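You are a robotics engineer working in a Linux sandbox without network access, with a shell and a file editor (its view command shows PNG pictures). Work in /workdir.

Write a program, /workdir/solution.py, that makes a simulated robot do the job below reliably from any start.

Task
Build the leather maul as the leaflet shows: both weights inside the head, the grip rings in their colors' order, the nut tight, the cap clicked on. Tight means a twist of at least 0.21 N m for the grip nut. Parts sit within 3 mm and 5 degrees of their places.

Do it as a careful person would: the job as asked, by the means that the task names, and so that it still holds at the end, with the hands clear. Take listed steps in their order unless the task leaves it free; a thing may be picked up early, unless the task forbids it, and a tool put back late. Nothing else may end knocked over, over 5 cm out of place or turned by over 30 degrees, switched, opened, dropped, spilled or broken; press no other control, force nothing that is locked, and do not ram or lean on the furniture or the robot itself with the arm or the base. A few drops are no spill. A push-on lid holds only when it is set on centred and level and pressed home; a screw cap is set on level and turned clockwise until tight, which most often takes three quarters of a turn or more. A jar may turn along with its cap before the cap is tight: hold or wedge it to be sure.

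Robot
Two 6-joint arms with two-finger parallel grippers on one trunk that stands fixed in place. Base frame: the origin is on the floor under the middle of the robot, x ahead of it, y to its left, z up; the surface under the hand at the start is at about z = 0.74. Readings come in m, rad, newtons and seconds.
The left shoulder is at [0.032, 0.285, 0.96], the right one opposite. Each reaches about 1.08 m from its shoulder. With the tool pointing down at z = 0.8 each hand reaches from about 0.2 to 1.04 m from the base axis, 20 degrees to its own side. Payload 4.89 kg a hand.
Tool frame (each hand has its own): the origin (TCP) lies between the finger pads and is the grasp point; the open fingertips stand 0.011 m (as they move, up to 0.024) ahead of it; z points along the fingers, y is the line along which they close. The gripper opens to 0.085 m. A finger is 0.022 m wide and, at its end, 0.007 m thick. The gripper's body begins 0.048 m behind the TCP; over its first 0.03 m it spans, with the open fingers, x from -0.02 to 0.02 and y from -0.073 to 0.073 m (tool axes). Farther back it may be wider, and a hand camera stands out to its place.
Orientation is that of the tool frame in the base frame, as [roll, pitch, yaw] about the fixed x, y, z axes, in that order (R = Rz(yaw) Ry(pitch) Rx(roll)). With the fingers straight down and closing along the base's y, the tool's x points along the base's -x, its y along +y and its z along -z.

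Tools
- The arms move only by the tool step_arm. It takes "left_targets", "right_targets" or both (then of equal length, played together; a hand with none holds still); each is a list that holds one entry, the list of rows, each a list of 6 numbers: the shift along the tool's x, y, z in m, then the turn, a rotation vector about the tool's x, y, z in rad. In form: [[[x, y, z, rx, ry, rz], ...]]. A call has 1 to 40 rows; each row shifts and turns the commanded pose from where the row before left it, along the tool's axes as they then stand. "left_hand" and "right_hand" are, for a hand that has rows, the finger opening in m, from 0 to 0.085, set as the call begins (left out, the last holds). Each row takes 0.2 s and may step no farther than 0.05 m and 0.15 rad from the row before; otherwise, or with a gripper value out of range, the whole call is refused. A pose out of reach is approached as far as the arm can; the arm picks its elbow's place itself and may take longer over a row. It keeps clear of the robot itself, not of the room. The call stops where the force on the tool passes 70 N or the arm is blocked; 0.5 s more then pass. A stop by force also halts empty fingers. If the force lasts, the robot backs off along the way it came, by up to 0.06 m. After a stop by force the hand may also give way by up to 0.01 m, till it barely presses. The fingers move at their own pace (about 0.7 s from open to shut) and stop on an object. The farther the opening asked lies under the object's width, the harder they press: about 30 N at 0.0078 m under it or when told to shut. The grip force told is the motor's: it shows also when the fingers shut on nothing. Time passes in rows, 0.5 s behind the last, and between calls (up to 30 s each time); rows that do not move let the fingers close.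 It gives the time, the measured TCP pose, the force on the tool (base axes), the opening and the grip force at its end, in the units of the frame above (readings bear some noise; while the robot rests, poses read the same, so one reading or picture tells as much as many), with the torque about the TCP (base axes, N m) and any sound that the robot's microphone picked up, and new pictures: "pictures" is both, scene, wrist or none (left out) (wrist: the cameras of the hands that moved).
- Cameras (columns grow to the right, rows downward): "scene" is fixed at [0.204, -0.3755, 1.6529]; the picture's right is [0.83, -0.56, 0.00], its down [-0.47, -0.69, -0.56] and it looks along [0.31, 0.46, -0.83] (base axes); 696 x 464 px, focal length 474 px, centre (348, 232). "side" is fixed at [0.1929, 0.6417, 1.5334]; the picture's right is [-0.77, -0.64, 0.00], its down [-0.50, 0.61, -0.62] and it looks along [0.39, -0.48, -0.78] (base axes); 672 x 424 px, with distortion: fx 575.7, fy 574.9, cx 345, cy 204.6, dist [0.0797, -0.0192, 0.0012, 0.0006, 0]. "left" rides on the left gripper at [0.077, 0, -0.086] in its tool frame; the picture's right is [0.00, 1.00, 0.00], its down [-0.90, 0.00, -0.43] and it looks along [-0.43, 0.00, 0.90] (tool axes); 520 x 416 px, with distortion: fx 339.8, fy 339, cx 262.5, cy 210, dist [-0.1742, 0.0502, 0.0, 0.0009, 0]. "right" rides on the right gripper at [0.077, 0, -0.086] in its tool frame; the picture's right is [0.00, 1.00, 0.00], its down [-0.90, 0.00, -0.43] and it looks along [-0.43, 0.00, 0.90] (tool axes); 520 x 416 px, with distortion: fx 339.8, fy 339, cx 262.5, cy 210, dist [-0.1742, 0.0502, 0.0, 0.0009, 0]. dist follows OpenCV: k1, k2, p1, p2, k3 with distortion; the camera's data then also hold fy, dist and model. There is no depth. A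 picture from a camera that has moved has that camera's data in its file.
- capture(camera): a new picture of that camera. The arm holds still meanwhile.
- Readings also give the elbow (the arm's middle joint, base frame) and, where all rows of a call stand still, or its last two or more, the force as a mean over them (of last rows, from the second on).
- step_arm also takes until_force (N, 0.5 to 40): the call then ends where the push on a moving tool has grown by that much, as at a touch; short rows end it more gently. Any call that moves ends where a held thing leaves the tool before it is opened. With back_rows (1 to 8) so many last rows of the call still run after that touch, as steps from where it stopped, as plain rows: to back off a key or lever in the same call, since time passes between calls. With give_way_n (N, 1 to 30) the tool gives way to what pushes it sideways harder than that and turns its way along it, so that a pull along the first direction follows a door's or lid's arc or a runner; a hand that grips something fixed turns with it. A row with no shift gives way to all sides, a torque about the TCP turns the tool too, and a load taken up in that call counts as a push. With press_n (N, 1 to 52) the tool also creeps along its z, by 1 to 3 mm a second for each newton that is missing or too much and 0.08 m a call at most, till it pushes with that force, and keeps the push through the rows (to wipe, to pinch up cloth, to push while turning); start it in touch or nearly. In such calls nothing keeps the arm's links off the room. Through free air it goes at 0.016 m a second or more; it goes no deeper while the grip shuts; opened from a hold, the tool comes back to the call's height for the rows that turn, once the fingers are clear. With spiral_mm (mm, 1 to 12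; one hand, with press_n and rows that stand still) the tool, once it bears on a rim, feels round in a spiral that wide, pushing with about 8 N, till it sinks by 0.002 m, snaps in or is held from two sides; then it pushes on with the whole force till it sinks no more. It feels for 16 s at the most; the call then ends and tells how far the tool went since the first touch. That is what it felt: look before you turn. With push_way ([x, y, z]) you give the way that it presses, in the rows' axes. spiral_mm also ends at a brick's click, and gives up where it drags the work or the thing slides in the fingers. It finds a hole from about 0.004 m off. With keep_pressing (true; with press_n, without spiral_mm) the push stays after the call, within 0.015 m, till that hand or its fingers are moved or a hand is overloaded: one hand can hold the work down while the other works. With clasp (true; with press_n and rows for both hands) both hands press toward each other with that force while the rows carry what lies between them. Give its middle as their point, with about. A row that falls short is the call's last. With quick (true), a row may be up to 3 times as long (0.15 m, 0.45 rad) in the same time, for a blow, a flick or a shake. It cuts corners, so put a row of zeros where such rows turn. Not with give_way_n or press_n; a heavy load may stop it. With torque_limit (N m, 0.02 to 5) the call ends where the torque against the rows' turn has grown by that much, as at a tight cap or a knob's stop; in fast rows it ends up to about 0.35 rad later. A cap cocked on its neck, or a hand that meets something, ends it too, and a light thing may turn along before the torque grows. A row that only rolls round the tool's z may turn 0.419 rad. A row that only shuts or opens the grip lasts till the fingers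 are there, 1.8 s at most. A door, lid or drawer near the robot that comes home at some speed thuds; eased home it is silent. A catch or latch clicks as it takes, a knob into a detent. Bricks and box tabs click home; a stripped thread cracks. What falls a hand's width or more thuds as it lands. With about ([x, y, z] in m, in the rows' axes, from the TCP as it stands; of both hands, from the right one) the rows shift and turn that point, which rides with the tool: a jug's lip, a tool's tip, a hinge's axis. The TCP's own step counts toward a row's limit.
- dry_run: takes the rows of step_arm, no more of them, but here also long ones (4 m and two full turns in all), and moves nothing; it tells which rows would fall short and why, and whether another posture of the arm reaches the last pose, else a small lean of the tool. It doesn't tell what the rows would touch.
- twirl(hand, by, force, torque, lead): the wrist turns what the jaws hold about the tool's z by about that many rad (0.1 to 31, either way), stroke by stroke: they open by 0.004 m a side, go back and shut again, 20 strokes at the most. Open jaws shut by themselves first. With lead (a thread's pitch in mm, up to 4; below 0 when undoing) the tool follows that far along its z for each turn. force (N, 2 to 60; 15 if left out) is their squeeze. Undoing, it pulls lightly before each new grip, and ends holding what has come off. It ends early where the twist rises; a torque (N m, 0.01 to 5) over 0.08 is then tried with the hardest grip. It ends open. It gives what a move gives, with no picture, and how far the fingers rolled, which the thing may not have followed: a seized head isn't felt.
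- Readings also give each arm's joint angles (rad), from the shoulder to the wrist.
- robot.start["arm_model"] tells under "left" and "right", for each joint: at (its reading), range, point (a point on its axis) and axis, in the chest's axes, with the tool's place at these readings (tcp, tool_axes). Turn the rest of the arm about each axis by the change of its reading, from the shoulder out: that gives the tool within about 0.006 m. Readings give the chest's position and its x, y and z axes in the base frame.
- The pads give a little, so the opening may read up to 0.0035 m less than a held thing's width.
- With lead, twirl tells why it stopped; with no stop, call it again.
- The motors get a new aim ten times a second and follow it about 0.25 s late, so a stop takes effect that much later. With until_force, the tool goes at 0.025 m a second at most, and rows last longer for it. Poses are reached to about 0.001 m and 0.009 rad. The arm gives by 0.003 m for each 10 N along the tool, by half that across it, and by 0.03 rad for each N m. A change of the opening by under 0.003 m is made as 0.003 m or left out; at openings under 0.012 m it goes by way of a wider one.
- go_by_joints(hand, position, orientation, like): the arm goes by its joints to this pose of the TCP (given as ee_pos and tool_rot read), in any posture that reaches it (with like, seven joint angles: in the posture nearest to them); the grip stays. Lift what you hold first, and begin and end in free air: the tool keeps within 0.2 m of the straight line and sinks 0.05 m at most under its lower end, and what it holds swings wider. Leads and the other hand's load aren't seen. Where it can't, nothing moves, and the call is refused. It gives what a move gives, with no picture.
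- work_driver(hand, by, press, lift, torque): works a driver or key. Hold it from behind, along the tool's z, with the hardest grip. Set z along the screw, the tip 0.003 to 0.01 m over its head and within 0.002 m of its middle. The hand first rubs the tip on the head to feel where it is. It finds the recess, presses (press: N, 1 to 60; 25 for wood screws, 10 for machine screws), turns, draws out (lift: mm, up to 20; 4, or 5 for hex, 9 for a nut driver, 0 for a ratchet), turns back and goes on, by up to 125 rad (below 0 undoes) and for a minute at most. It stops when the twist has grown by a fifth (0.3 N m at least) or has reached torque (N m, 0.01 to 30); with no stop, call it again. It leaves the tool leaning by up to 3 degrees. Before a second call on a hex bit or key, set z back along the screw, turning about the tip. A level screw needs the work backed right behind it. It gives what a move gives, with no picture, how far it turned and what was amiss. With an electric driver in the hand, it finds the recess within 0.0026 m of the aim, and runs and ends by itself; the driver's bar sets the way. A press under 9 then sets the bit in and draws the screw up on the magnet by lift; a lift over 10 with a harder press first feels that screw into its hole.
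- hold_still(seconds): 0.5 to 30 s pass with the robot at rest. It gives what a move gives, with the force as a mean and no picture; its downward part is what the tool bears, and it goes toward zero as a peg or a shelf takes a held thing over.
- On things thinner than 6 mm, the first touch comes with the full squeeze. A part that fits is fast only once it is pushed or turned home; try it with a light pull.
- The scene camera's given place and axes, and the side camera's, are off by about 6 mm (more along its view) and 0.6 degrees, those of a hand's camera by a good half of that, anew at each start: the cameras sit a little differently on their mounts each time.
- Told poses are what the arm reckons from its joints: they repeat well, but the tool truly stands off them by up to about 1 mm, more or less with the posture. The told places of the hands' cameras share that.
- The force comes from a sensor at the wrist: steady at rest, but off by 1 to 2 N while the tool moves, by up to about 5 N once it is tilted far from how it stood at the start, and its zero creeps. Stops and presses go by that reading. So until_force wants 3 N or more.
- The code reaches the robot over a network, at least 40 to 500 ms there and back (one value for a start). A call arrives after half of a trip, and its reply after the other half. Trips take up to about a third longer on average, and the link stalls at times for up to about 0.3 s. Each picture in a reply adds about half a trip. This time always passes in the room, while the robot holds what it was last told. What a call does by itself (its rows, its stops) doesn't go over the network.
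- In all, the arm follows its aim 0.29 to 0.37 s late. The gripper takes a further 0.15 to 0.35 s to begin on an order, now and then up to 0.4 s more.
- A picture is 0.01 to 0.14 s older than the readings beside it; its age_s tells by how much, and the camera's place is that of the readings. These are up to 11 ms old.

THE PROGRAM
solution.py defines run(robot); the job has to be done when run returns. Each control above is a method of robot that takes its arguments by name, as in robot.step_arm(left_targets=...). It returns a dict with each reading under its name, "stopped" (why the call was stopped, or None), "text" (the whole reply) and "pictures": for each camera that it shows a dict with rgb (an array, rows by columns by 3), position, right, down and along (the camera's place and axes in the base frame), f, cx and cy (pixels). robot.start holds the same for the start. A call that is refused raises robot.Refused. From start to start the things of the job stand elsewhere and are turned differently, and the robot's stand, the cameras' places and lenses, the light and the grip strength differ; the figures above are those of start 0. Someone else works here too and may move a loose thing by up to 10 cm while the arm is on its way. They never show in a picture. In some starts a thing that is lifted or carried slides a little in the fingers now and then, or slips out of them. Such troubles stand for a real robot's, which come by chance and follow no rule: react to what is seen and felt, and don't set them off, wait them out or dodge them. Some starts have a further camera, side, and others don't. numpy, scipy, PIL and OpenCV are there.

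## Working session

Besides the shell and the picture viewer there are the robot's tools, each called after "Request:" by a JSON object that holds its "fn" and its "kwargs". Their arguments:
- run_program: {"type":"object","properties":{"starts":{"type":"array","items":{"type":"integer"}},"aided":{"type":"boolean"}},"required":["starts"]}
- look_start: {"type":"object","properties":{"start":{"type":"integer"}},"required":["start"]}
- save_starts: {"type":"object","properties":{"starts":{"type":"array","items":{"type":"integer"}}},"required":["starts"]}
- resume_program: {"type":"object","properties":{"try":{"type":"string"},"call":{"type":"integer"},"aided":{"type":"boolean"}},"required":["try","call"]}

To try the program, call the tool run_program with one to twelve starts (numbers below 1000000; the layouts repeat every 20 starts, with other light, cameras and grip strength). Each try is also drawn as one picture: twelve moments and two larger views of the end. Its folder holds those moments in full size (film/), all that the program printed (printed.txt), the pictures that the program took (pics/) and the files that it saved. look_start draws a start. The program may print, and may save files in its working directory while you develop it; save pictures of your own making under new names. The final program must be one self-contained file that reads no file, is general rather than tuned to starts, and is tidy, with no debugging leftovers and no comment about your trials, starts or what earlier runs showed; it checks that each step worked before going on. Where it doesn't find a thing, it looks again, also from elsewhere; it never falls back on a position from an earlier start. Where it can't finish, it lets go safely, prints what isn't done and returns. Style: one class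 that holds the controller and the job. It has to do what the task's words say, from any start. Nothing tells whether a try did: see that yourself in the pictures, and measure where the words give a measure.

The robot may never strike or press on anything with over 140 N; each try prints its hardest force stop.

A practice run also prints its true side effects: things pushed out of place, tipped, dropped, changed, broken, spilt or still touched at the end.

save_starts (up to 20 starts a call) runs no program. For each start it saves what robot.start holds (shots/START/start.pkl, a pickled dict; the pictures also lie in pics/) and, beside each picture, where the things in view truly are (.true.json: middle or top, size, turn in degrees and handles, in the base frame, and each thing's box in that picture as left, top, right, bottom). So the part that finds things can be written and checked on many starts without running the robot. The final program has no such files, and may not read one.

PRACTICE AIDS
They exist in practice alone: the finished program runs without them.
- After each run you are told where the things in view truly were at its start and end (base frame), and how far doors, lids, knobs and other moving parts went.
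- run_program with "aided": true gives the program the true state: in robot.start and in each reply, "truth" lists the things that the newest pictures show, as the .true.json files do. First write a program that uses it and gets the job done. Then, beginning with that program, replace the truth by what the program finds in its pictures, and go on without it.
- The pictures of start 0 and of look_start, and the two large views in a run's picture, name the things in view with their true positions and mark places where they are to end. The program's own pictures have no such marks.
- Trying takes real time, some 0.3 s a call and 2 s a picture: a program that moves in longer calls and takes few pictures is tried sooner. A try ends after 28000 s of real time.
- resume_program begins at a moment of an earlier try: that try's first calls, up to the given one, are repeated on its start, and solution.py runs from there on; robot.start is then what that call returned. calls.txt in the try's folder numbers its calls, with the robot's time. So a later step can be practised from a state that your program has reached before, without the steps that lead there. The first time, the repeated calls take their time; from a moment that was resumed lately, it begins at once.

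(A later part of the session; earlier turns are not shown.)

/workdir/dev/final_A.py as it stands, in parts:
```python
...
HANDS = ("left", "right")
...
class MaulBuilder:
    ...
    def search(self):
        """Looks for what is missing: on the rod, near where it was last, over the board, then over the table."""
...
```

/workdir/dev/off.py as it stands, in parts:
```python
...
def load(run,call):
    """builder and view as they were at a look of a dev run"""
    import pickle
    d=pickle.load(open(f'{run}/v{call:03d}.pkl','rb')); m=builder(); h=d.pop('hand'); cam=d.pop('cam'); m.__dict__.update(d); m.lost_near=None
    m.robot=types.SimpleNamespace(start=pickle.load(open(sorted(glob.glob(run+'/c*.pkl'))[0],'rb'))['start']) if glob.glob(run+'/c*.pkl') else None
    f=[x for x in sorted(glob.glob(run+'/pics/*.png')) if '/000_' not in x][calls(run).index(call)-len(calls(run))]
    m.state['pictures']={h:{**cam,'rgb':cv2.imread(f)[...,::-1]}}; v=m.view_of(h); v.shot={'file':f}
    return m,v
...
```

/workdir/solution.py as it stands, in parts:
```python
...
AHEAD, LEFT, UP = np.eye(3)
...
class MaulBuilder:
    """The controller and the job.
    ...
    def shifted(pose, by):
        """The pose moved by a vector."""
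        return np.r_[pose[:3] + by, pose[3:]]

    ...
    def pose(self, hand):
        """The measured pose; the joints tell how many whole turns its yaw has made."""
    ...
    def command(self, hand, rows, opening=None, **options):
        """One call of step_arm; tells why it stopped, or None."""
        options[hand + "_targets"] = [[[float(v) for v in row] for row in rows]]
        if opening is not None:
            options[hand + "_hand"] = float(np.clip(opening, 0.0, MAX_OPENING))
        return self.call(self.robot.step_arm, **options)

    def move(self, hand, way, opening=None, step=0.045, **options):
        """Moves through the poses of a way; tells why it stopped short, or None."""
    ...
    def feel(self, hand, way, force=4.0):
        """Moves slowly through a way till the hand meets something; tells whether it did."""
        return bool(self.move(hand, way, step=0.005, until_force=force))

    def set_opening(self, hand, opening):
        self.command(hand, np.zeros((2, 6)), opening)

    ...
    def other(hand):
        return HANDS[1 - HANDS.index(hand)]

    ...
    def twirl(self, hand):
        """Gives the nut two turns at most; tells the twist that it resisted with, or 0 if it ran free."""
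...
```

View /workdir/runs/019_start205/film.png

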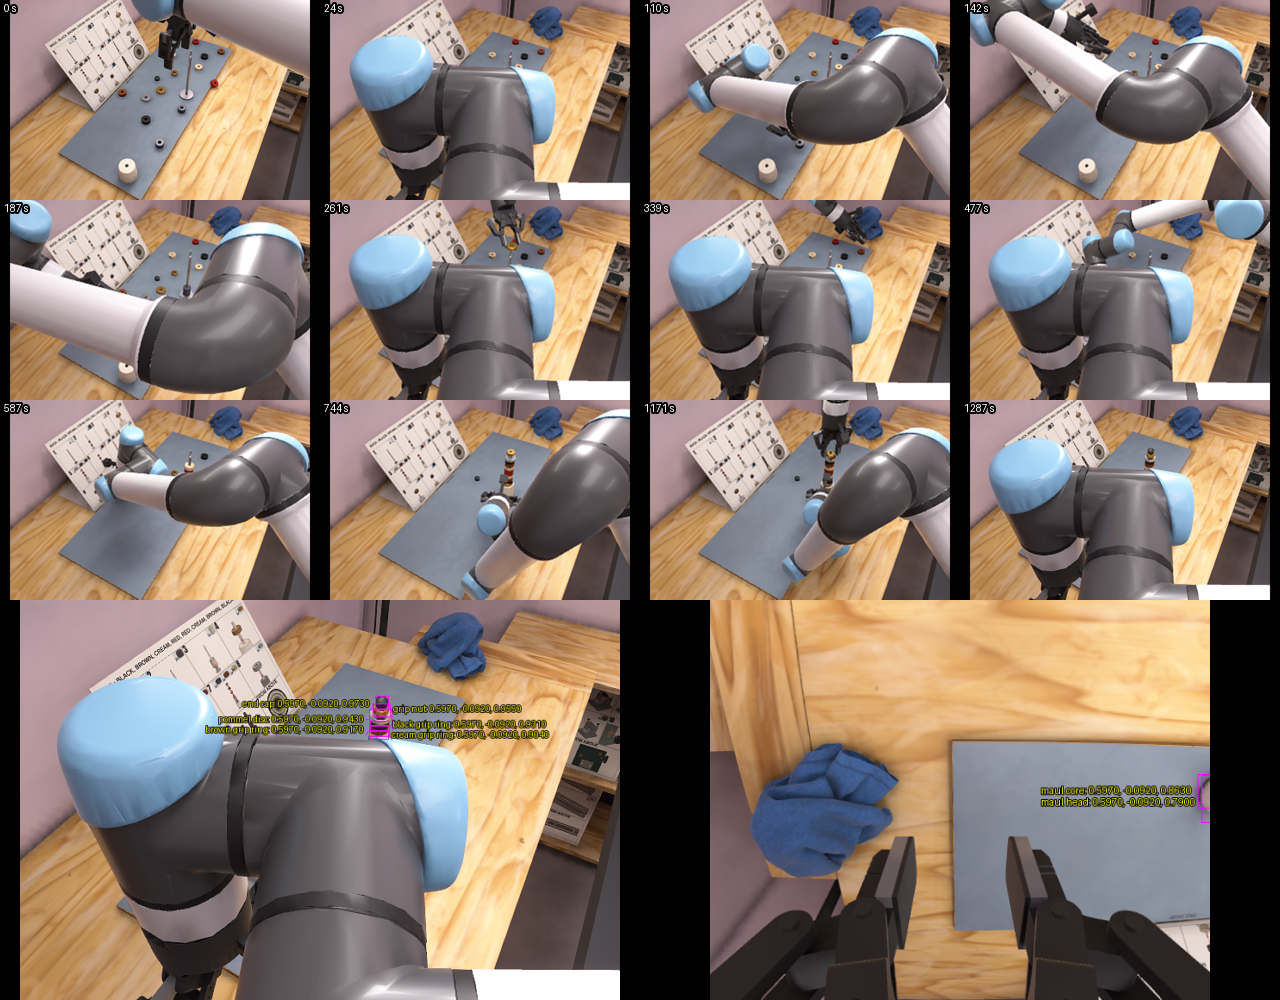

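```bash
cd /workdir; for d in runs/01[3-9]_*; do echo -n "$(basename $d):$(grep -c twirl $d/calls.txt) "; done; echo; grep -h 'twirl\|seat nut' runs/016_start6[013]/log.txt | cut -c1-330
```

```text
013_start22:4 013_start23:36 013_start24:21 013_start25:0 013_start27:4 013_start28:4 013_start30:4 013_start31:4 013_start32:5 013_start33:4 013_start34:4 013_start35:18 015_start40:4 015_start41:0 015_start44:4 015_start45:4 015_start46:4 015_start47:4 015_start49:4 015_start54:4 015_start56:0 015_start57:0 015_start58:0 015_start59:4 016_start60:0 016_start61:0 016_start63:0 016_start66:0 016_start67:4 016_start70:0 016_start76:4 016_start77:4 016_start78:0 016_start79:4 017_start80:0 017_start81:0 017_start83:0 017_start93:0 019_start200:4 019_start201:4 019_start202:4 019_start203:4 019_start204:4 019_start205:7 019_start206:4 019_start207:4 019_start212:4 019_start213:4 
```

```bash
cd /workdir; ls runs/019_start205/pics/*.png | tail -14 | tr '\n' ' '; sed -n 262,320p runs/019_start205/calls.txt | tr '\n' ';'
```

```text
runs/019_start205/pics/304_right.png runs/019_start205/pics/307_left.png runs/019_start205/pics/317_right.png runs/019_start205/pics/324_right.png runs/019_start205/pics/331_right.png runs/019_start205/pics/338_right.png runs/019_start205/pics/345_right.png runs/019_start205/pics/352_right.png runs/019_start205/pics/359_right.png runs/019_start205/pics/366_right.png runs/019_start205/pics/375_right.png runs/019_start205/pics/377_right.png runs/019_start205/pics/381_right.png runs/019_start205/pics/388_right.png 262 719.6 s step_arm;263 720.5 s step_arm;264 723.5 s step_arm;265 726.4 s step_arm;266 727.3 s step_arm;267 730.7 s step_arm;268 735.0 s step_arm;269 743.7 s step_arm;270 745.8 s step_arm;271 749.5 s step_arm;272 751.6 s step_arm;273 752.7 s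 step_arm;274 755.4 s step_arm;275 756.2 s step_arm;276 759.4 s step_arm;277 811.8 s twirl;278 812.9 s step_arm;279 814.0 s step_arm;280 814.9 s step_arm;281 815.8 s step_arm;282 818.9 s step_arm;283 872.5 s twirl;284 873.6 s step_arm;285 874.7 s step_arm;286 875.6 s step_arm;287 876.5 s step_arm;288 879.8 s step_arm;289 932.8 s twirl;290 933.9 s step_arm;291 935.0 s step_arm;292 935.9 s step_arm;293 936.8 s step_arm;294 940.3 s step_arm;295 1007.7 s twirl;296 1008.8 s step_arm;297 1009.9 s step_arm;298 1011.2 s step_arm;299 1012.1 s step_arm;300 1015.4 s step_arm;301 1083.4 s twirl;302 1084.5 s step_arm;303 1085.7 s step_arm;304 1086.5 s step_arm;305 1087.4 s step_arm;306 1090.8 s step_arm;307 1170.6 s twirl;308 1171.7 s step_arm;309 1172.8 s step_arm;310 1174.7 s step_arm;311 1175.5 s step_arm;312 1178.8 s step_arm;313 1231.6 s twirl;314 1232.7 s step_arm;315 1233.8 s step_arm;316 1236.5 s step_arm;317 1237.4 s step_arm;318 1238.9 s step_arm;319 1241.5 s step_arm;320 1243.2 s step_arm;
```

```bash
cd /workdir; python3 - <<'E'
import cv2,numpy as np,json
ims=[]
for c in (317,324,331,338,345,352,359,366):
    im=cv2.imread(f'runs/019_start205/pics/{c}_right.png'); j=json.load(open(f'runs/019_start205/pics/{c}_right.json')); print(c,np.round(j['position'],4))
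    ims.append(cv2.resize(im[100:290,190:340],None,fx=2.4,fy=2.4,interpolation=cv2.INTER_CUBIC))
cv2.imwrite('tmp/a.png',np.vstack([np.hstack(ims[:4]),np.hstack(ims[4:])]))
E
grep -h 'twirl\|seat nut' runs/016_start67/log.txt runs/013_start32/log.txt | cut -c1-400
```

```text
317 [ 0.5186 -0.0923  1.1162]
324 [ 0.5193 -0.0924  1.1147]
331 [ 0.5196 -0.0919  1.1154]
338 [ 0.5199 -0.0914  1.1148]
345 [ 0.5189 -0.0932  1.1145]
352 [ 0.5198 -0.0918  1.1151]
359 [ 0.5195 -0.0925  1.1149]
366 [ 0.5196 -0.0917  1.1157]
[246 659s] seat nut 0.74 -1.6 0.2019 err [-0.7 -0.2 -1.4] tilt 0.0/0
[256 691s] seat nut 0.73 -11.2 0.2023 err [-0.7 -0.2 -1. ] tilt 0.0/0
[258 748s] twirl {'hand': 'right', 'by': 12.566370614359172, 'force': 15, 'torque': 0.33, 'lead': 1.25} [ 0.7168 -0.1685  0.9814 -0.0015 -0.01  ] [0.18, 0.02, 0.01] fingers rolled: 12.566 | strokes: 6
[262 752s] seat nut 0.71 -13.6 0.1999 err [-0.6  0.1 -0.4] tilt 0.0/0
[264 809s] twirl {'hand': 'right', 'by': 12.566370614359172, 'force': 15, 'torque': 0.33, 'lead': 1.25} [ 0.7167 -0.1692  0.9788 -0.0015 -0.009 ] [0.18, 0.01, 0.0] fingers rolled: 12.566 | strokes: 6
[268 813s] seat nut 0.67 -16.4 0.1971 err [-0.3  0.1 -1.2] tilt 0.0/0
[270 870s] twirl {'hand': 'right', 'by': 12.566370614359172, 'force': 15, 'torque': 0.33, 'lead': 1.25} [ 0.7178 -0.1685  0.9751  0.0036  0.003 ] [0.08, -0.03, 0.0] fingers rolled: 12.566 | strokes: 6
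[274 874s] seat nut 0.66 -18.8 0.1947 err [-0.4 -0.1 -0.6] tilt 0.0/0
[276 894s] twirl {'hand': 'right', 'by': 12.566370614359172, 'force': 15, 'torque': 0.33, 'lead': 1.25} [ 0.7164 -0.1687  0.9754  0.0386  0.    ] [0.12, 0.04, 0.0] fingers rolled: 0.803 | strokes: 2 | stopped: the twist at the wrist rose to the torque asked for
[280 899s] seat nut 0.66 -19.2 0.1943 err [-0.6 -0.3 -1. ] tilt 0.0/0
[237 598s] twirl {'hand': 'left', 'by': 12.5, 'force': 15, 'torque': 0.33, 'lead': 1.25} [0.7098 0.0637 0.98   0.0546 0.004 ] [0.04, 0.01, -0.03] fingers rolled: 12.497 | strokes: 6
[238 650s] twirl {'hand': 'left', 'by': 12.5, 'force': 15, 'torque': 0.33, 'lead': 1.25} [0.7098 0.0634 0.977  0.1165 0.01  ] [0.05, 0.04, -0.02] fingers rolled: 12.497 | strokes: 6
[239 694s] twirl {'hand': 'left', 'by': 12.5, 'force': 15, 'torque': 0.33, 'lead': 1.25} [ 0.7104  0.0629  0.9744 -2.9677 -0.01  ] [-0.07, -0.02, -0.02] fingers rolled: 12.497 | strokes: 5
[240 758s] twirl {'hand': 'left', 'by': 12.5, 'force': 15, 'torque': 0.33, 'lead': 1.25} [ 0.71    0.063   0.9717 -1.2966  0.017 ] [0.04, 0.04, -0.02] fingers rolled: 8.482 | strokes: 7 | stopped: it turns too hard, or the strokes slip, at about 0.27 N m
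[241 798s] twirl {'hand': 'left', 'by': 12.5, 'force': 15, 'torque': 0.33, 'lead': 1.25} [ 0.7098  0.0625  0.9718 -1.0037  0.012 ] [-0.07, 0.05, -0.04] fingers rolled: 3.194 | strokes: 5 | stopped: the twist at the wrist rose to the torque asked for
```

View /workdir/tmp/a.png

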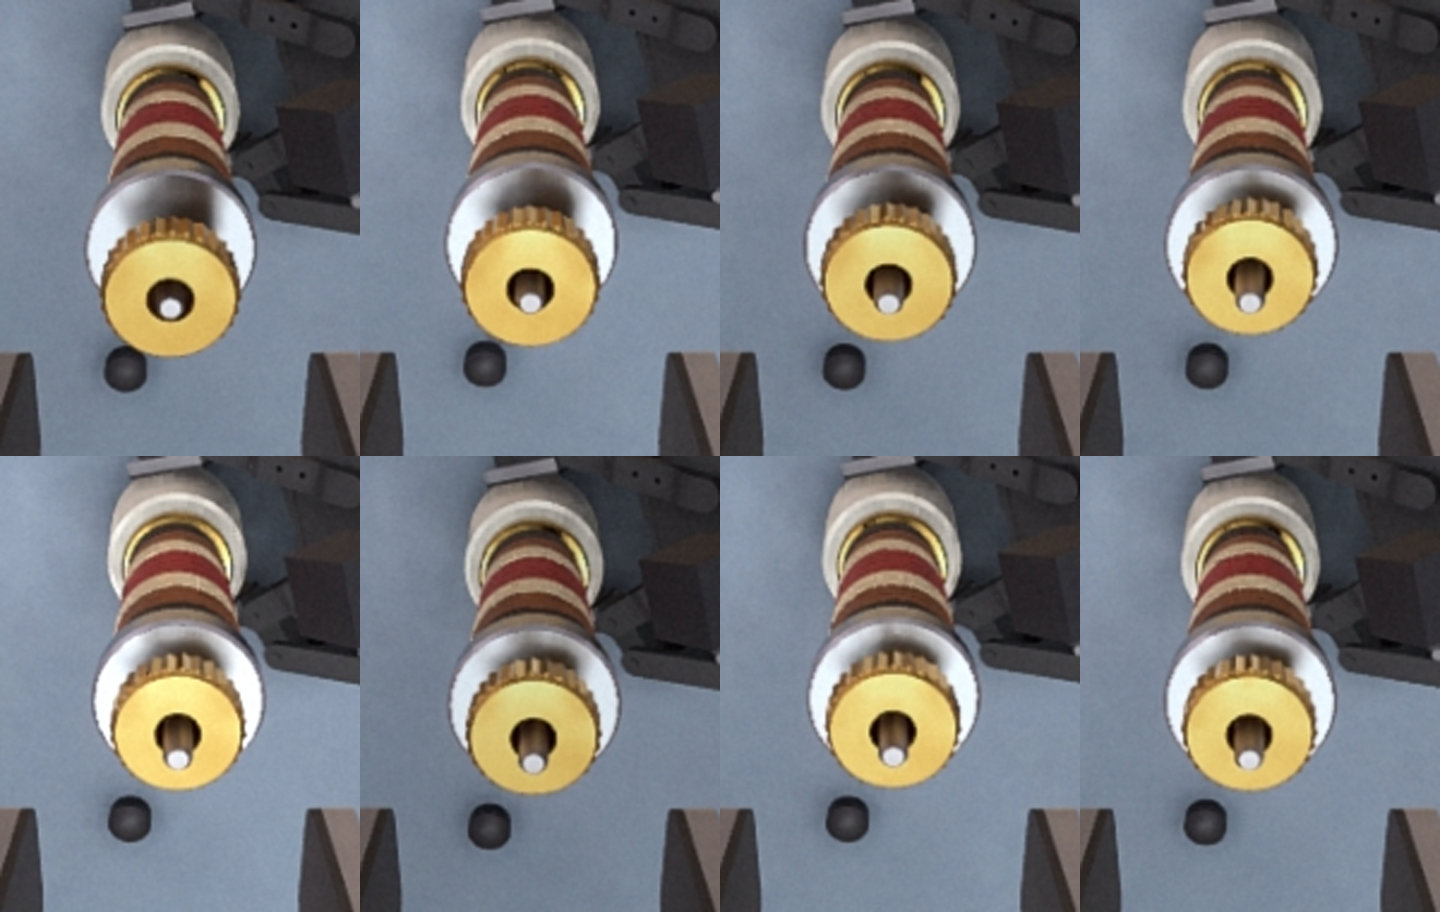

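Request:
{"fn": "save_starts", "kwargs": {"starts": [205]}}

```text
shots/205: start.pkl, pics/000_scene.true.json, pics/000_right.true.json, pics/000_left.true.json, pics/000_side.true.json
```

```bash
cd /workdir; cat dev/p[0-9]_*.py > solution.py; cat >> solution.py <<'E'


import pickle
def run(robot):
    st=pickle.load(open('/workdir/shots/205/start.pkl','rb'))
    now=robot.start
    m=MaulBuilder(SimpleNamespace(start=st,Refused=robot.Refused,step_arm=robot.step_arm,twirl=robot.twirl,hold_still=robot.hold_still))
    m.state=now; pose=m.pose('right')
    def show(t):
        s=m.state; print(t,' | '.join(l for l in s['text'].split('\n') if not l.startswith(('left_','right_','chest','left joints','right joints','stops so')) and l)[:300],m.pose('right').round(3),'Lop',s['left_opening'],s['left_finger_force'],'Ltq',s['left_wrist_torque'])
        print('   ',[(t['name'],t['centre'][2],t['yaw']) for t in s.get('truth') or [] if t['name'] in('maul core','grip nut','pommel disc','maul head')])
    m.command('right',np.zeros((1,6)),pictures='both'); show('start')
    for i in range(4):
        m.twirl('right'); show('twirl')
        m.set_opening('right',0.042); m.move('right',[pose]); m.command('right',np.zeros((1,6)),pictures='both'); show('after')
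E
```

```text
(no output)
```

Request:
{"fn": "resume_program", "kwargs": {"try": "runs/019_start205", "call": 294, "aided": true}}

```text
start 205: the program ran to its end; ended at 1210 s after 17 calls; force stops 0; side effects: maul core is still touched; picture: runs/021_start205/film.png
truly, at the start (base frame, m): maul core middle [0.596, -0.092, 0.863], turned 170.0 degrees; maul weight middle [0.577, -0.008, 0.762], turned -7.0 degrees; maul weight middle [0.574, 0.168, 0.762], turned 63.0 degrees; maul head middle [0.606, 0.311, 0.782], turned 75.0 degrees; brass collar middle [0.698, -0.062, 0.757], turned 93.0 degrees; black grip ring middle [0.67, 0.101, 0.759], turned 124.0 degrees; brown grip ring middle [0.573, -0.427, 0.759], turned 131.0 degrees; cream grip ring middle [0.763, -0.288, 0.759], turned 135.0 degrees; red grip ring middle [0.522, -0.209, 0.755], turned -50.0 degrees; red grip ring middle [0.712, -0.441, 0.759], turned -83.0 degrees; cream grip ring middle [0.62, -0.268, 0.759], turned -83.0 degrees; brown grip ring middle [0.827, 0.029, 0.759], turned -81.0 degrees; black grip ring middle [0.628, -0.354, 0.759], turned 83.0 degrees; pommel disc middle [0.729, 0.004, 0.757], turned -115.0 degrees; grip nut middle [0.696, -0.179, 0.759], turned -81.0 degrees; end cap middle [0.746, -0.115, 0.76], turned 122.0 degrees
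truly, at the end (base frame, m): maul core middle [0.597, -0.092, 0.863], turned 168.0 degrees; maul weight middle [0.597, -0.092, 0.79], turned 6.0 degrees; maul weight middle [0.597, -0.092, 0.77], turned 107.0 degrees; maul head middle [0.597, -0.092, 0.79], turned 119.0 degrees; brass collar middle [0.597, -0.092, 0.825], turned 92.0 degrees; black grip ring middle [0.597, -0.092, 0.837], turned 138.0 degrees; brown grip ring middle [0.597, -0.092, 0.85], turned 69.0 degrees; cream grip ring middle [0.597, -0.092, 0.904], turned 133.0 degrees; red grip ring middle [0.597, -0.092, 0.891], turned -91.0 degrees; red grip ring middle [0.597, -0.092, 0.877], turned -88.0 degrees; cream grip ring middle [0.597, -0.092, 0.864], turned -66.0 degrees; brown grip ring middle [0.597, -0.092, 0.917], turned -23.0 degrees; black grip ring middle [0.597, -0.092, 0.931], turned 81.0 degrees; pommel disc middle [0.597, -0.092, 0.943], turned -118.0 degrees; grip nut middle [0.597, -0.092, 0.955], turned -122.0 degrees; end cap middle [0.746, -0.115, 0.76], turned 122.0 degrees
start time: 941.2 [ 0.597 -0.092  0.976  0.009 -0.004] Lop 0.0556 19.5 Ltq [-0.2, -0.01, -0.19]
    [('maul core', 0.863, 170.0), ('maul head', 0.79, 121.0), ('pommel disc', 0.943, -115.0), ('grip nut', 0.955, -75.0)]
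twirl time: 1018.0 | fingers rolled: 10.821 | strokes: 9 [ 0.597 -0.092  0.975  0.679 -0.009] Lop 0.0553 19.7 Ltq [-0.13, -0.14, -0.18]
    [('maul core', 0.863, 169.0), ('maul head', 0.79, 119.0), ('pommel disc', 0.943, -117.0), ('grip nut', 0.955, -126.0)]
after time: 1021.9 [ 0.598 -0.091  0.976  0.013 -0.005] Lop 0.0553 20.0 Ltq [-0.14, -0.13, -0.18]
    [('maul core', 0.863, 169.0), ('maul head', 0.79, 119.0), ('pommel disc', 0.943, -117.0), ('grip nut', 0.955, -126.0)]
twirl time: 1100.0 | fingers rolled: 10.908 | strokes: 10 [ 0.597 -0.092  0.976 -1.48  -0.007] Lop 0.0553 19.4 Ltq [-0.13, -0.16, -0.14]
    [('maul core', 0.863, 169.0), ('maul head', 0.79, 119.0), ('pommel disc', 0.943, -117.0), ('grip nut', 0.955, -129.0)]
after time: 1105.0 [ 0.597 -0.092  0.976  0.011 -0.002] Lop 0.0553 19.6 Ltq [-0.13, -0.17, -0.11]
    [('maul core', 0.863, 169.0), ('maul head', 0.79, 119.0), ('pommel disc', 0.943, -117.0), ('grip nut', 0.955, -129.0)]
twirl time: 1171.5 | fingers rolled: 10.175 | strokes: 8 [ 0.596 -0.092  0.975 -0.751 -0.01 ] Lop 0.0553 20.0 Ltq [-0.2, -0.14, -0.19]
    [('maul core', 0.863, 168.0), ('maul head', 0.79, 119.0), ('pommel disc', 0.943, -117.0), ('grip nut', 0.955, -130.0)]
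after time: 1175.4 [ 0.597 -0.092  0.976  0.013 -0.006] Lop 0.0553 19.7 Ltq [-0.21, -0.12, -0.2]
    [('maul core', 0.863, 168.0), ('maul head', 0.79, 119.0), ('pommel disc', 0.943, -117.0), ('grip nut', 0.955, -130.0)]
twirl time: 1205.5 | fingers rolled: 3.752 | strokes: 4 | stopped: the twist at the wrist rose to the torque asked for [ 0.597 -0.092  0.976 -1.039 -0.005] Lop 0.0553 18.9 Ltq [-0.14, -0.1, -0.17]
    [('maul core', 0.863, 168.0), ('maul head', 0.79, 119.0), ('pommel disc', 0.943, -118.0), ('grip nut', 0.955, -122.0)]
after time: 1210.0 [ 0.597 -0.092  0.975  0.009 -0.006] Lop 0.0553 19.9 Ltq [-0.17, -0.09, -0.2]
    [('maul core', 0.863, 168.0), ('maul head', 0.79, 119.0), ('pommel disc', 0.943, -118.0), ('grip nut', 0.955, -122.0)]
```

```bash
cd /workdir; cat > dev/nutx.py <<'E'


import pickle
def setup(robot,n=205):
    st=pickle.load(open(f'/workdir/shots/{n}/start.pkl','rb'))
    m=MaulBuilder(SimpleNamespace(start=st,Refused=robot.Refused,step_arm=robot.step_arm,twirl=robot.twirl,hold_still=robot.hold_still))
    m.state=robot.start; return m
def show(m,t,h='right'):
    s=m.state; T={t['name']:t for t in s.get('truth') or []}; o=m.other(h)
    print(t,f"yaw {np.degrees(m.pose(h)[3]):.1f} op {s[h+'_opening']} ff {s[h+'_finger_force']} F {s[h+'_force']} tq {s[h+'_wrist_torque'][2]} Ltq {s[o+'_wrist_torque'][2]}",[T[k]['yaw'] for k in('maul core','grip nut') if k in T],' | '.join(l for l in s['text'].split('\n') if not l.startswith(('left_','right_','chest','left joints','right joints','stops so','time','picture')) and l)[:200])
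E
cat dev/p[0-9]_*.py dev/nutx.py > solution.py; cat >> solution.py <<'E'
def run(robot):
    m=setup(robot); pose=m.pose('right')
    m.command('right',np.zeros((3,6)),pictures='wrist'); show(m,'start')
    m.set_opening('right',0.0); m.command('right',np.zeros((3,6)),pictures='wrist'); show(m,'shut')
    for i in range(14):
        m.command('right',[[0,0,0,0,0,0.1],[0]*6,[0]*6,[0]*6],pictures='wrist'); show(m,'roll')
    m.set_opening('right',0.042); m.command('right',np.zeros((3,6)),pictures='wrist'); show(m,'open')
    m.set_opening('right',0.0)
    for i in range(6):
        m.command('right',[[0,0,0,0,0,-0.05],[0]*6,[0]*6,[0]*6],pictures='wrist'); show(m,'back')
E
```

```text
(no output)
```

Request:
{"fn": "resume_program", "kwargs": {"try": "runs/019_start205", "call": 294, "aided": true}}

```text
start 205: the program ran to its end; ended at 980 s after 26 calls; force stops 0; side effects: maul core is still touched; maul nut is still touched; picture: runs/022_start205/film.png
truly, at the start (base frame, m): maul core middle [0.596, -0.092, 0.863], turned 170.0 degrees; maul weight middle [0.577, -0.008, 0.762], turned -7.0 degrees; maul weight middle [0.574, 0.168, 0.762], turned 63.0 degrees; maul head middle [0.606, 0.311, 0.782], turned 75.0 degrees; brass collar middle [0.698, -0.062, 0.757], turned 93.0 degrees; black grip ring middle [0.67, 0.101, 0.759], turned 124.0 degrees; brown grip ring middle [0.573, -0.427, 0.759], turned 131.0 degrees; cream grip ring middle [0.763, -0.288, 0.759], turned 135.0 degrees; red grip ring middle [0.522, -0.209, 0.755], turned -50.0 degrees; red grip ring middle [0.712, -0.441, 0.759], turned -83.0 degrees; cream grip ring middle [0.62, -0.268, 0.759], turned -83.0 degrees; brown grip ring middle [0.827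, 0.029, 0.759], turned -81.0 degrees; black grip ring middle [0.628, -0.354, 0.759], turned 83.0 degrees; pommel disc middle [0.729, 0.004, 0.757], turned -115.0 degrees; grip nut middle [0.696, -0.179, 0.759], turned -81.0 degrees; end cap middle [0.746, -0.115, 0.76], turned 122.0 degrees
truly, at the end (base frame, m): maul core middle [0.597, -0.092, 0.863], turned 170.0 degrees; maul head middle [0.597, -0.092, 0.79], turned 121.0 degrees; brass collar middle [0.597, -0.092, 0.825], turned 94.0 degrees; black grip ring middle [0.597, -0.092, 0.837], turned 140.0 degrees; brown grip ring middle [0.597, -0.092, 0.85], turned 71.0 degrees; cream grip ring middle [0.597, -0.092, 0.904], turned 135.0 degrees; red grip ring middle [0.597, -0.092, 0.891], turned -89.0 degrees; red grip ring middle [0.597, -0.092, 0.877], turned -86.0 degrees; cream grip ring middle [0.597, -0.092, 0.864], turned -64.0 degrees; brown grip ring middle [0.597, -0.092, 0.917], turned -21.0 degrees; black grip ring middle [0.597, -0.092, 0.931], turned 83.0 degrees; pommel disc middle [0.597, -0.092, 0.943], turned -115.0 degrees; grip nut middle [0.597, -0.092, 0.955], turned -110.0 degrees; end cap middle [0.746, -0.115, 0.76], turned 122.0 degrees; maul board middle [0.695, -0.06, 0.746], turned -90.0 degrees; maul leaflet middle [0.967, -0.055, 0.873], turned -90.0 degrees
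start yaw 0.5 op 0.0417 ff 0.0 F [-1.0, 0.1, 1.1] tq -0.01 Ltq -0.21 [170.0, -75.0] 
shut yaw 0.5 op 0.0272 ff 19.8 F [-1.0, -0.6, 1.5] tq -0.05 Ltq -0.16 [170.0, -75.0] 
roll yaw -5.2 op 0.0272 ff 19.8 F [-2.0, -0.5, 1.4] tq 0.06 Ltq -0.25 [170.0, -81.0] 
roll yaw -10.9 op 0.0272 ff 19.7 F [-1.6, -0.4, 0.9] tq 0.09 Ltq -0.36 [170.0, -87.0] 
roll yaw -16.8 op 0.0269 ff 19.6 F [-0.9, -0.8, 1.0] tq 0.1 Ltq -0.33 [170.0, -92.0] 
roll yaw -22.2 op 0.0272 ff 20.2 F [-0.6, 0.0, 1.3] tq 0.12 Ltq -0.36 [170.0, -97.0] 
roll yaw -28.3 op 0.0272 ff 20.1 F [-0.6, -0.6, 1.5] tq 0.06 Ltq -0.27 [170.0, -102.0] 
roll yaw -33.7 op 0.0272 ff 19.6 F [-0.8, -0.6, 1.2] tq 0.2 Ltq -0.44 [170.0, -107.0] 
roll yaw -39.6 op 0.0272 ff 20.1 F [-0.8, -0.7, 0.8] tq 0.17 Ltq -0.39 [170.0, -113.0] 
roll yaw -45.0 op 0.0272 ff 19.8 F [-0.4, -0.4, 0.9] tq 0.17 Ltq -0.33 [170.0, -117.0] 
roll yaw -51.2 op 0.0275 ff 20.0 F [-1.2, -0.7, 0.9] tq 0.07 Ltq -0.27 [170.0, -118.0] 
roll yaw -56.9 op 0.0281 ff 19.8 F [-1.6, -0.8, 1.4] tq 0.02 Ltq -0.16 [170.0, -118.0] 
roll yaw -62.6 op 0.0281 ff 19.4 F [0.0, 0.1, 0.8] tq 0.01 Ltq -0.2 [170.0, -118.0] 
roll yaw -68.6 op 0.0272 ff 19.6 F [-1.0, -0.2, 0.5] tq -0.01 Ltq -0.26 [170.0, -117.0] 
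roll yaw -73.7 op 0.0272 ff 19.9 F [-0.9, 0.0, 1.0] tq 0.19 Ltq -0.41 [170.0, -118.0] 
roll yaw -79.4 op 0.0275 ff 19.9 F [-0.3, 0.2, 0.1] tq 0.15 Ltq -0.35 [170.0, -119.0] 
open yaw -80.0 op 0.0417 ff 0.0 F [-0.8, 0.3, -0.1] tq -0.02 Ltq -0.22 [170.0, -119.0] 
back yaw -77.0 op 0.0272 ff 19.7 F [-2.1, -0.5, 0.8] tq 0.03 Ltq -0.15 [170.0, -119.0] 
back yaw -74.4 op 0.0272 ff 20.0 F [-0.5, -0.2, 1.0] tq -0.06 Ltq -0.06 [170.0, -119.0] 
back yaw -71.6 op 0.0272 ff 19.9 F [-2.2, 0.1, 1.0] tq -0.19 Ltq 0.03 [170.0, -118.0] 
back yaw -68.7 op 0.0272 ff 19.3 F [-1.5, 0.3, 0.4] tq -0.1 Ltq -0.12 [170.0, -116.0] 
back yaw -65.8 op 0.0272 ff 19.5 F [-1.6, 0.1, 0.4] tq -0.09 Ltq -0.12 [170.0, -113.0] 
back yaw -62.8 op 0.0272 ff 19.7 F [-1.3, 0.1, 0.8] tq -0.14 Ltq 0.01 [170.0, -110.0]
```

```bash
cd /workdir; python3 - <<'E'
import re,glob,numpy as np
for f in sorted(glob.glob('runs/01[1-7]_*/log.txt')):
    L=open(f).read().split('\n'); ff={'l':[],'r':[]}
    for l in L:
        m=re.search(r'\]\s+([lr]) \d+ .* op ([\d.]+) ([\d.]+)',l)
        if m and float(m[3])>12: ff[m[1]].append(float(m[3]))
    tw=[l for l in L if ' twirl {' in l]
    print(f.split('/')[1],{k:round(np.median(v),1) for k,v in ff.items() if v},tw and re.search("'hand': '(\w)",tw[0])[1],[re.sub(r'.*fingers rolled: ','',l).replace('the twist at the wrist rose to the torque asked for','ROSE').replace('it turns too hard, or the strokes slip, at about','SLIP').replace(' | strokes:','/').replace('| stopped:','')[:40] for l in tw[2:7]])
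E
```

```text
011_start3 {} [] []
012_start0 {'l': np.float64(29.8), 'r': np.float64(29.7)} r ["12.497/ 6 ['stopped', 'text', 'time', 'c", "0.628/ 2  ROSE ['stopped', 'text', 'time"]
013_start22 {'l': np.float64(40.8), 'r': np.float64(40.7)} r ['12.497/ 6', '2.635/ 4  ROSE']
013_start23 {'l': np.float64(41.6), 'r': np.float64(41.6)} l ['0.803/ 2  ROSE', '0.017/ 2  ROSE', '0.0/ 2  ROSE', '0.0/ 2  ROSE', '0.157/ 2  ROSE']
013_start24 {'l': np.float64(34.8), 'r': np.float64(34.7)} r ['1.379/ 3  ROSE', '0.0/ 2  ROSE', '0.0/ 2  ROSE', '0.0/ 2  ROSE', '0.14/ 2  ROSE']
013_start25 {'l': np.float64(42.9)} [] []
013_start27 {'l': np.float64(30.8), 'r': np.float64(30.8)} r ['12.497/ 6', '0.628/ 2  ROSE']
013_start28 {'l': np.float64(24.8), 'r': np.float64(24.8)} r ['12.497/ 6', '0.698/ 2  ROSE']
013_start30 {'l': np.float64(34.7), 'r': np.float64(34.7)} l ['12.497/ 6', '0.803/ 2  ROSE']
013_start31 {'l': np.float64(27.8), 'r': np.float64(27.7)} r ['12.497/ 6', '0.89/ 2  ROSE']
013_start32 {'l': np.float64(19.9), 'r': np.float64(19.7)} l ['12.497/ 5', '8.482/ 7  SLIP 0.27 N m', '3.194/ 5  ROSE']
013_start33 {'l': np.float64(31.7), 'r': np.float64(31.7)} r ['12.497/ 6', '0.628/ 2  ROSE']
013_start34 {'l': np.float64(23.9), 'r': np.float64(23.8)} l ['12.497/ 5', '3.334/ 4  ROSE']
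013_start35 {'l': np.float64(34.6), 'r': np.float64(34.9)} l ['0.803/ 2  ROSE', '0.0/ 2  ROSE', '0.0/ 2  ROSE', '0.0/ 2  ROSE', '0.0/ 2  ROSE']
015_start40 {'l': np.float64(41.4), 'r': np.float64(41.7)} r ['12.566/ 6', '0.803/ 2  ROSE']
015_start41 {'l': np.float64(20.7), 'r': np.float64(20.8)} [] []
015_start44 {'l': np.float64(36.7), 'r': np.float64(36.7)} r ['12.566/ 6', '0.436/ 2  ROSE']
015_start45 {'l': np.float64(30.8), 'r': np.float64(30.7)} r ['12.566/ 6', '2.635/ 5  ROSE']
015_start46 {'l': np.float64(20.8), 'r': np.float64(20.8)} l ['12.566/ 7', '0.628/ 2  ROSE']
015_start47 {'l': np.float64(32.8), 'r': np.float64(32.8)} r ['12.566/ 6', '0.785/ 2  ROSE']
015_start49 {'l': np.float64(40.7), 'r': np.float64(40.8)} r ['12.566/ 6', '0.698/ 2  ROSE']
015_start54 {'l': np.float64(35.8), 'r': np.float64(35.8)} l ['12.566/ 5', '0.803/ 2  ROSE']
015_start56 {'l': np.float64(42.5)} [] []
015_start57 {'l': np.float64(32.5), 'r': np.float64(32.8)} [] []
015_start58 {'l': np.float64(33.6)} [] []
015_start59 {'l': np.float64(23.9), 'r': np.float64(23.8)} r ['12.566/ 6', '7.505/ 8  ROSE']
016_start60 {'l': np.float64(35.5), 'r': np.float64(35.8)} [] []
016_start61 {'l': np.float64(25.6), 'r': np.float64(26.1)} [] []
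016_start63 {'l': np.float64(40.5), 'r': np.float64(40.6)} [] []
016_start66 {'l': np.float64(23.9), 'r': np.float64(23.8)} [] []
016_start67 {'l': np.float64(21.9), 'r': np.float64(21.7)} r ['12.566/ 6', '0.803/ 2  ROSE']
016_start70 {'l': np.float64(24.6), 'r': np.float64(24.8)} [] []
016_start76 {'l': np.float64(33.8), 'r': np.float64(33.8)} l ['12.566/ 5', '0.279/ 2  ROSE']
016_start77 {'l': np.float64(26.7), 'r': np.float64(26.8)} l ['12.566/ 5', '0.454/ 2  ROSE']
016_start78 {'l': np.float64(30.7)} [] []
016_start79 {'l': np.float64(20.8), 'r': np.float64(20.8)} r ['12.566/ 6', '2.758/ 4  ROSE']
017_start80 {'l': np.float64(31.7), 'r': np.float64(31.9)} [] []
017_start81 {'l': np.float64(30.7), 'r': np.float64(30.6)} [] []
017_start83 {'l': np.float64(30.8)} [] []
017_start93 {'l': np.float64(32.7)} [] []<stdin>:8: SyntaxWarning: invalid escape sequence '\w'
```

```bash
cd /workdir; cat dev/p[0-9]_*.py dev/nutx.py > solution.py; cat >> solution.py <<'E'
def run(robot):
    m=setup(robot); pose=m.pose('right'); h='right'
    def look(t): m.command(h,np.zeros((2,6)),pictures='wrist'); show(m,t)
    look('start')
    m.set_opening(h,0.0); look('shut')
    for lim in (0.1,0.15,0.2,0.25,0.3):
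        m.command(h,[[0,0,0,0,0,0.02]]*30,torque_limit=lim,pictures='wrist'); show(m,f'lim {lim}')
        m.set_opening(h,0.036); m.move(h,[pose]); m.set_opening(h,0.0); look('  regrip')
    for step in (0.1,0.4):
        m.command(h,[[0,0,0,0,0,step]]*int(1.6/step),pictures='wrist'); show(m,f'fast {step}')
        m.set_opening(h,0.036); m.move(h,[pose]); m.set_opening(h,0.0); look('  regrip')
    m.set_opening(h,0.036); m.move(h,[m.shifted(pose,0.016*UP)]); m.set_opening(h,0.013); look('above')
    m.feel(h,[pose]); look('touch'); print(m.pose(h))
    for f in (15,25,35,45):
        m.command(h,np.zeros((4,6)),press_n=f); show(m,f'press {f}')
        m.command(h,[[0,0,0,0,0,0.04]]*12,press_n=f,pictures='wrist'); show(m,f'roll {f}'); print(m.pose(h))
E
```

```text
(no output)
```

Request:
{"fn": "resume_program", "kwargs": {"try": "runs/019_start205", "call": 294, "aided": true}}

```text
start 205: the program ran to its end; ended at 1044 s after 52 calls; force stops 0; side effects: maul core is still touched; maul nut is still touched; picture: runs/023_start205/film.png
truly, at the start (base frame, m): maul core middle [0.596, -0.092, 0.863], turned 170.0 degrees; maul weight middle [0.577, -0.008, 0.762], turned -7.0 degrees; maul weight middle [0.574, 0.168, 0.762], turned 63.0 degrees; maul head middle [0.606, 0.311, 0.782], turned 75.0 degrees; brass collar middle [0.698, -0.062, 0.757], turned 93.0 degrees; black grip ring middle [0.67, 0.101, 0.759], turned 124.0 degrees; brown grip ring middle [0.573, -0.427, 0.759], turned 131.0 degrees; cream grip ring middle [0.763, -0.288, 0.759], turned 135.0 degrees; red grip ring middle [0.522, -0.209, 0.755], turned -50.0 degrees; red grip ring middle [0.712, -0.441, 0.759], turned -83.0 degrees; cream grip ring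 middle [0.62, -0.268, 0.759], turned -83.0 degrees; brown grip ring middle [0.827, 0.029, 0.759], turned -81.0 degrees; black grip ring middle [0.628, -0.354, 0.759], turned 83.0 degrees; pommel disc middle [0.729, 0.004, 0.757], turned -115.0 degrees; grip nut middle [0.696, -0.179, 0.759], turned -81.0 degrees; end cap middle [0.746, -0.115, 0.76], turned 122.0 degrees
truly, at the end (base frame, m): maul core middle [0.596, -0.091, 0.863], turned 168.0 degrees; maul head middle [0.596, -0.091, 0.79], turned 118.0 degrees; brass collar middle [0.596, -0.091, 0.825], turned 91.0 degrees; black grip ring middle [0.596, -0.091, 0.837], turned 138.0 degrees; brown grip ring middle [0.596, -0.091, 0.85], turned 69.0 degrees; cream grip ring middle [0.596, -0.091, 0.904], turned 133.0 degrees; red grip ring middle [0.597, -0.091, 0.891], turned -91.0 degrees; red grip ring middle [0.596, -0.091, 0.877], turned -88.0 degrees; cream grip ring middle [0.596, -0.091, 0.864], turned -66.0 degrees; brown grip ring middle [0.596, -0.091, 0.917], turned -23.0 degrees; black grip ring middle [0.596, -0.091, 0.931], turned 80.0 degrees; pommel disc middle [0.596, -0.091, 0.943], turned -118.0 degrees; grip nut middle [0.596, -0.091, 0.955], turned -122.0 degrees; end cap middle [0.746, -0.115, 0.76], turned 122.0 degrees; maul board middle [0.695, -0.06, 0.746], turned -90.0 degrees; maul leaflet middle [0.967, -0.055, 0.873], turned -90.0 degrees
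.8 F [-0.4, 0.2, 1.1] tq -0.03 Ltq -0.16 [170.0, -92.0] 
lim 0.2 yaw -23.0 op 0.0272 ff 20.3 F [-1.3, 0.1, 1.3] tq -0.15 Ltq -0.1 [170.0, -98.0] stopped in row 22 (right hand): the torque grew by the amount asked; the commanded pose is now the measured one
  regrip yaw 0.5 op 0.0275 ff 20.0 F [-1.6, -1.0, 1.1] tq -0.01 Ltq -0.21 [170.0, -98.0] 
lim 0.25 yaw -33.7 op 0.0272 ff 19.6 F [-2.1, -0.5, 1.7] tq 0.16 Ltq -0.35 [169.0, -107.0] 
  regrip yaw 0.5 op 0.0272 ff 19.5 F [-1.5, -1.5, 0.5] tq -0.02 Ltq -0.14 [170.0, -107.0] 
lim 0.3 yaw -11.9 op 0.0272 ff 19.6 F [-1.0, -1.0, 0.8] tq -0.01 Ltq -0.16 [169.0, -114.0] stopped in row 13 (right hand): the torque grew by the amount asked; the commanded pose is now the measured one
  regrip yaw 0.5 op 0.0281 ff 19.8 F [-1.2, -0.1, 1.6] tq -0.02 Ltq -0.21 [169.0, -114.0] 
fast 0.1 yaw -91.1 op 0.0275 ff 19.3 F [-3.1, -0.5, 0.3] tq 0.07 Ltq -0.31 [169.0, -115.0] 
  regrip yaw 0.5 op 0.0281 ff 19.9 F [-0.7, -0.4, 0.5] tq -0.02 Ltq -0.15 [169.0, -115.0] 
fast 0.4 yaw -91.0 op 0.0281 ff 19.7 F [-2.9, 0.9, 0.2] tq 0.12 Ltq -0.32 [168.0, -121.0] 
  regrip yaw 0.2 op 0.0281 ff 19.6 F [-1.0, 0.0, 0.7] tq 0.0 Ltq -0.21 [169.0, -121.0] 
above yaw 0.7 op 0.0133 ff 0.1 F [-1.7, 1.0, 0.0] tq -0.02 Ltq -0.2 [169.0, -121.0] 
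touch yaw 0.7 op 0.0133 ff 0.1 F [-2.0, -0.3, 1.1] tq 0.01 Ltq -0.17 [169.0, -121.0] 
[ 0.5977     -0.0917      0.9869      0.01159632 -0.009     ]
press 15 yaw 0.7 op 0.0136 ff 0.8 F [-3.2, -1.2, 13.9] tq -0.08 Ltq -0.08 [169.0, -121.0] 
roll 15 yaw -26.6 op 0.0139 ff 1.3 F [-0.3, -3.6, 15.1] tq 0.11 Ltq -0.32 [168.0, -121.0] 
[ 0.5984     -0.092       0.9871     -0.46461176 -0.01200002]
press 25 yaw -26.7 op 0.0136 ff 0.8 F [-0.4, -4.0, 25.7] tq 0.08 Ltq -0.29 [168.0, -121.0] 
roll 25 yaw -53.9 op 0.0145 ff 1.5 F [-0.1, -4.4, 25.6] tq 0.17 Ltq -0.36 [168.0, -122.0] 
[ 0.5986     -0.0927      0.9872     -0.94053332 -0.0090002 ]
press 35 yaw -54.0 op 0.0148 ff 2.7 F [-1.6, -5.6, 35.9] tq 0.22 Ltq -0.39 [168.0, -122.0] 
roll 35 yaw -81.8 op 0.0151 ff 2.9 F [-3.8, -4.4, 33.9] tq 0.15 Ltq -0.34 [168.0, -122.0] 
[ 0.5987     -0.0925      0.9868     -1.4274835  -0.00700085]
press 45 yaw -81.9 op 0.016 ff 4.0 F [-4.6, -5.7, 44.7] tq 0.12 Ltq -0.32 [168.0, -122.0] 
roll 45 yaw -91.7 op 0.0128 ff 0.0 F [-0.4, -0.5, 4.1] tq -0.02 Ltq -0.05 [168.0, -122.0] stopped in row 7 (right hand): the held thing left the tool; the commanded pose is now the measured one
[ 0.5988     -0.0921      0.9871     -1.60054969 -0.00500018]
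```

```bash
cd /workdir; head -8 runs/023_start205/printed.txt; grep -n twirl runs/015_start49/calls.txt; grep 'twirl\|seat nut' runs/015_start49/log.txt | cut -c1-260; ls runs/015_start49/c*.pkl | tail -2; cat > dev/nutx.py <<'E'


import pickle,glob
def setup(robot,run):
    st=pickle.load(open(sorted(glob.glob(f'/workdir/runs/{run}/c*.pkl'))[0],'rb'))['start'] if isinstance(run,str) else pickle.load(open(f'/workdir/shots/{run}/start.pkl','rb'))
    st={**robot.start,**{k:st[k] for k in('arm_model','chest axes','chest position')},'pictures':{h:{'position':np.zeros(3)} for h in HANDS}}
    m=MaulBuilder(SimpleNamespace(start=st,Refused=robot.Refused,step_arm=robot.step_arm,twirl=robot.twirl,hold_still=robot.hold_still))
    m.state=robot.start; m.f=open('log.txt','w'); return m
def show(m,t,h='right'):
    s=m.state; T={t['name']:t for t in s.get('truth') or []}; o=m.other(h)
    print(t,f"yaw {np.degrees(m.pose(h)[3]):.1f} op {s[h+'_opening']} ff {s[h+'_finger_force']} tq {s[h+'_wrist_torque'][2]} Ltq {s[o+'_wrist_torque'][2]}",[T[k]['yaw'] for k in('maul core','grip nut') if k in T],' | '.join(l for l in s['text'].split('\n') if not l.startswith(('left_','right_','chest','left joints','right joints','stops so','time','picture')) and l)[:110],file=m.f,flush=True)
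E
```

```text
start yaw 0.5 op 0.0417 ff 0.0 F [-1.5, 0.1, 1.0] tq -0.01 Ltq -0.21 [170.0, -75.0] 
shut yaw 0.5 op 0.0272 ff 20.0 F [-0.6, -0.4, 1.0] tq -0.01 Ltq -0.21 [170.0, -75.0] 
lim 0.1 yaw 0.0 op 0.0272 ff 19.1 F [-1.0, -0.3, 0.8] tq -0.09 Ltq -0.19 [170.0, -76.0] stopped in row 2 (right hand): the torque grew by the amount asked; the commanded pose is now the measured one
  regrip yaw 0.6 op 0.0272 ff 19.6 F [-0.8, 0.0, 1.1] tq 0.0 Ltq -0.25 [170.0, -76.0] 
lim 0.15 yaw -17.0 op 0.0272 ff 19.9 F [-1.0, 0.0, 1.0] tq -0.1 Ltq -0.22 [170.0, -92.0] stopped in row 16 (right hand): the torque grew by the amount asked; the commanded pose is now the measured one
  regrip yaw 0.4 op 0.0281 ff 19.8 F [-0.4, 0.2, 1.1] tq -0.03 Ltq -0.16 [170.0, -92.0] 
lim 0.2 yaw -23.0 op 0.0272 ff 20.3 F [-1.3, 0.1, 1.3] tq -0.15 Ltq -0.1 [170.0, -98.0] stopped in row 22 (right hand): the torque grew by the amount asked; the commanded pose is now the measured one
  regrip yaw 0.5 op 0.0275 ff 20.0 F [-1.6, -1.0, 1.1] tq -0.01 Ltq -0.21 [170.0, -98.0] 
280:280 714.7 s twirl
286:286 776.1 s twirl
292:292 838.4 s twirl
298:298 861.6 s twirl
[269 634s] seat nut 0.73 0.0 0.2035 err [-1.2 -1.2 -0.7] tilt 0.0/0
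[278 658s] seat nut 0.74 -10.8 0.2027 err [ 0.7 -0.4 -1.5] tilt 0.0/0
[280 715s] twirl {'hand': 'right', 'by': 12.566370614359172, 'force': 15, 'torque': 0.33, 'lead': 1.25} [ 0.5916 -0.0502  0.9803  0.0005  0.005 ] [-0.01, 0.02, 0.0] fingers rolled: 12.566 | strokes: 6
[284 719s] seat nut 0.70 -12.8 0.2007 err [ 0.2 -0.  -0.5] tilt 0.0/0
[286 776s] twirl {'hand': 'right', 'by': 12.566370614359172, 'force': 15, 'torque': 0.33, 'lead': 1.25} [ 0.5917 -0.0495  0.9782  0.0036 -0.    ] [0.06, -0.01, 0.01] fingers rolled: 12.566 | strokes: 6
[290 780s] seat nut 0.70 -15.6 0.1979 err [ 0.2 -0.2 -1.3] tilt 0.0/0
[292 838s] twirl {'hand': 'right', 'by': 12.566370614359172, 'force': 15, 'torque': 0.33, 'lead': 1.25} [ 0.5919 -0.05    0.9765 -0.0015 -0.009 ] [0.02, 0.04, 0.02] fingers rolled: 12.566 | strokes: 6
[296 843s] seat nut 0.68 -18.4 0.1951 err [ 0.2 -0.2 -1.1] tilt 0.0/0
[298 862s] twirl {'hand': 'right', 'by': 12.566370614359172, 'force': 15, 'torque': 0.33, 'lead': 1.25} [ 0.5922 -0.05    0.9741  0.3416  0.007 ] [0.02, -0.03, 0.0] fingers rolled: 0.698 | strokes: 2 | stopped: the twist at the wrist rose to the torque asked f
[302 866s] seat nut 0.70 -18.4 0.1951 err [ 0.2 -0.5 -1.1] tilt 0.0/0
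runs/015_start49/c269.pkl
runs/015_start49/c306.pkl
```

```bash
cd /workdir; cat dev/p[0-9]_*.py dev/nutx.py > solution.py; cat >> solution.py <<'E'
def run(robot):
    m=setup(robot,'015_start49'); pose=m.pose('right'); h='right'
    def look(t): m.command(h,np.zeros((2,6)),pictures='wrist'); show(m,t)
    look('start')
    m.set_opening(h,0.0); look('shut')
    for i in range(24):
        m.command(h,[[0,0,0,0,0,0.02]]*4+[[0]*6]*3,pictures='wrist'); show(m,'roll')
        if m.state['right_wrist_torque'][2]>0.5: break
    m.state=robot.hold_still(seconds=5); look('held')
    m.set_opening(h,0.036); look('open'); m.set_opening(h,0.0); look('shut')
    for i in range(10):
        m.command(h,[[0,0,0,0,0,-0.02]]*4+[[0]*6]*3,pictures='wrist'); show(m,'back')
E
```

```text
(no output)
```

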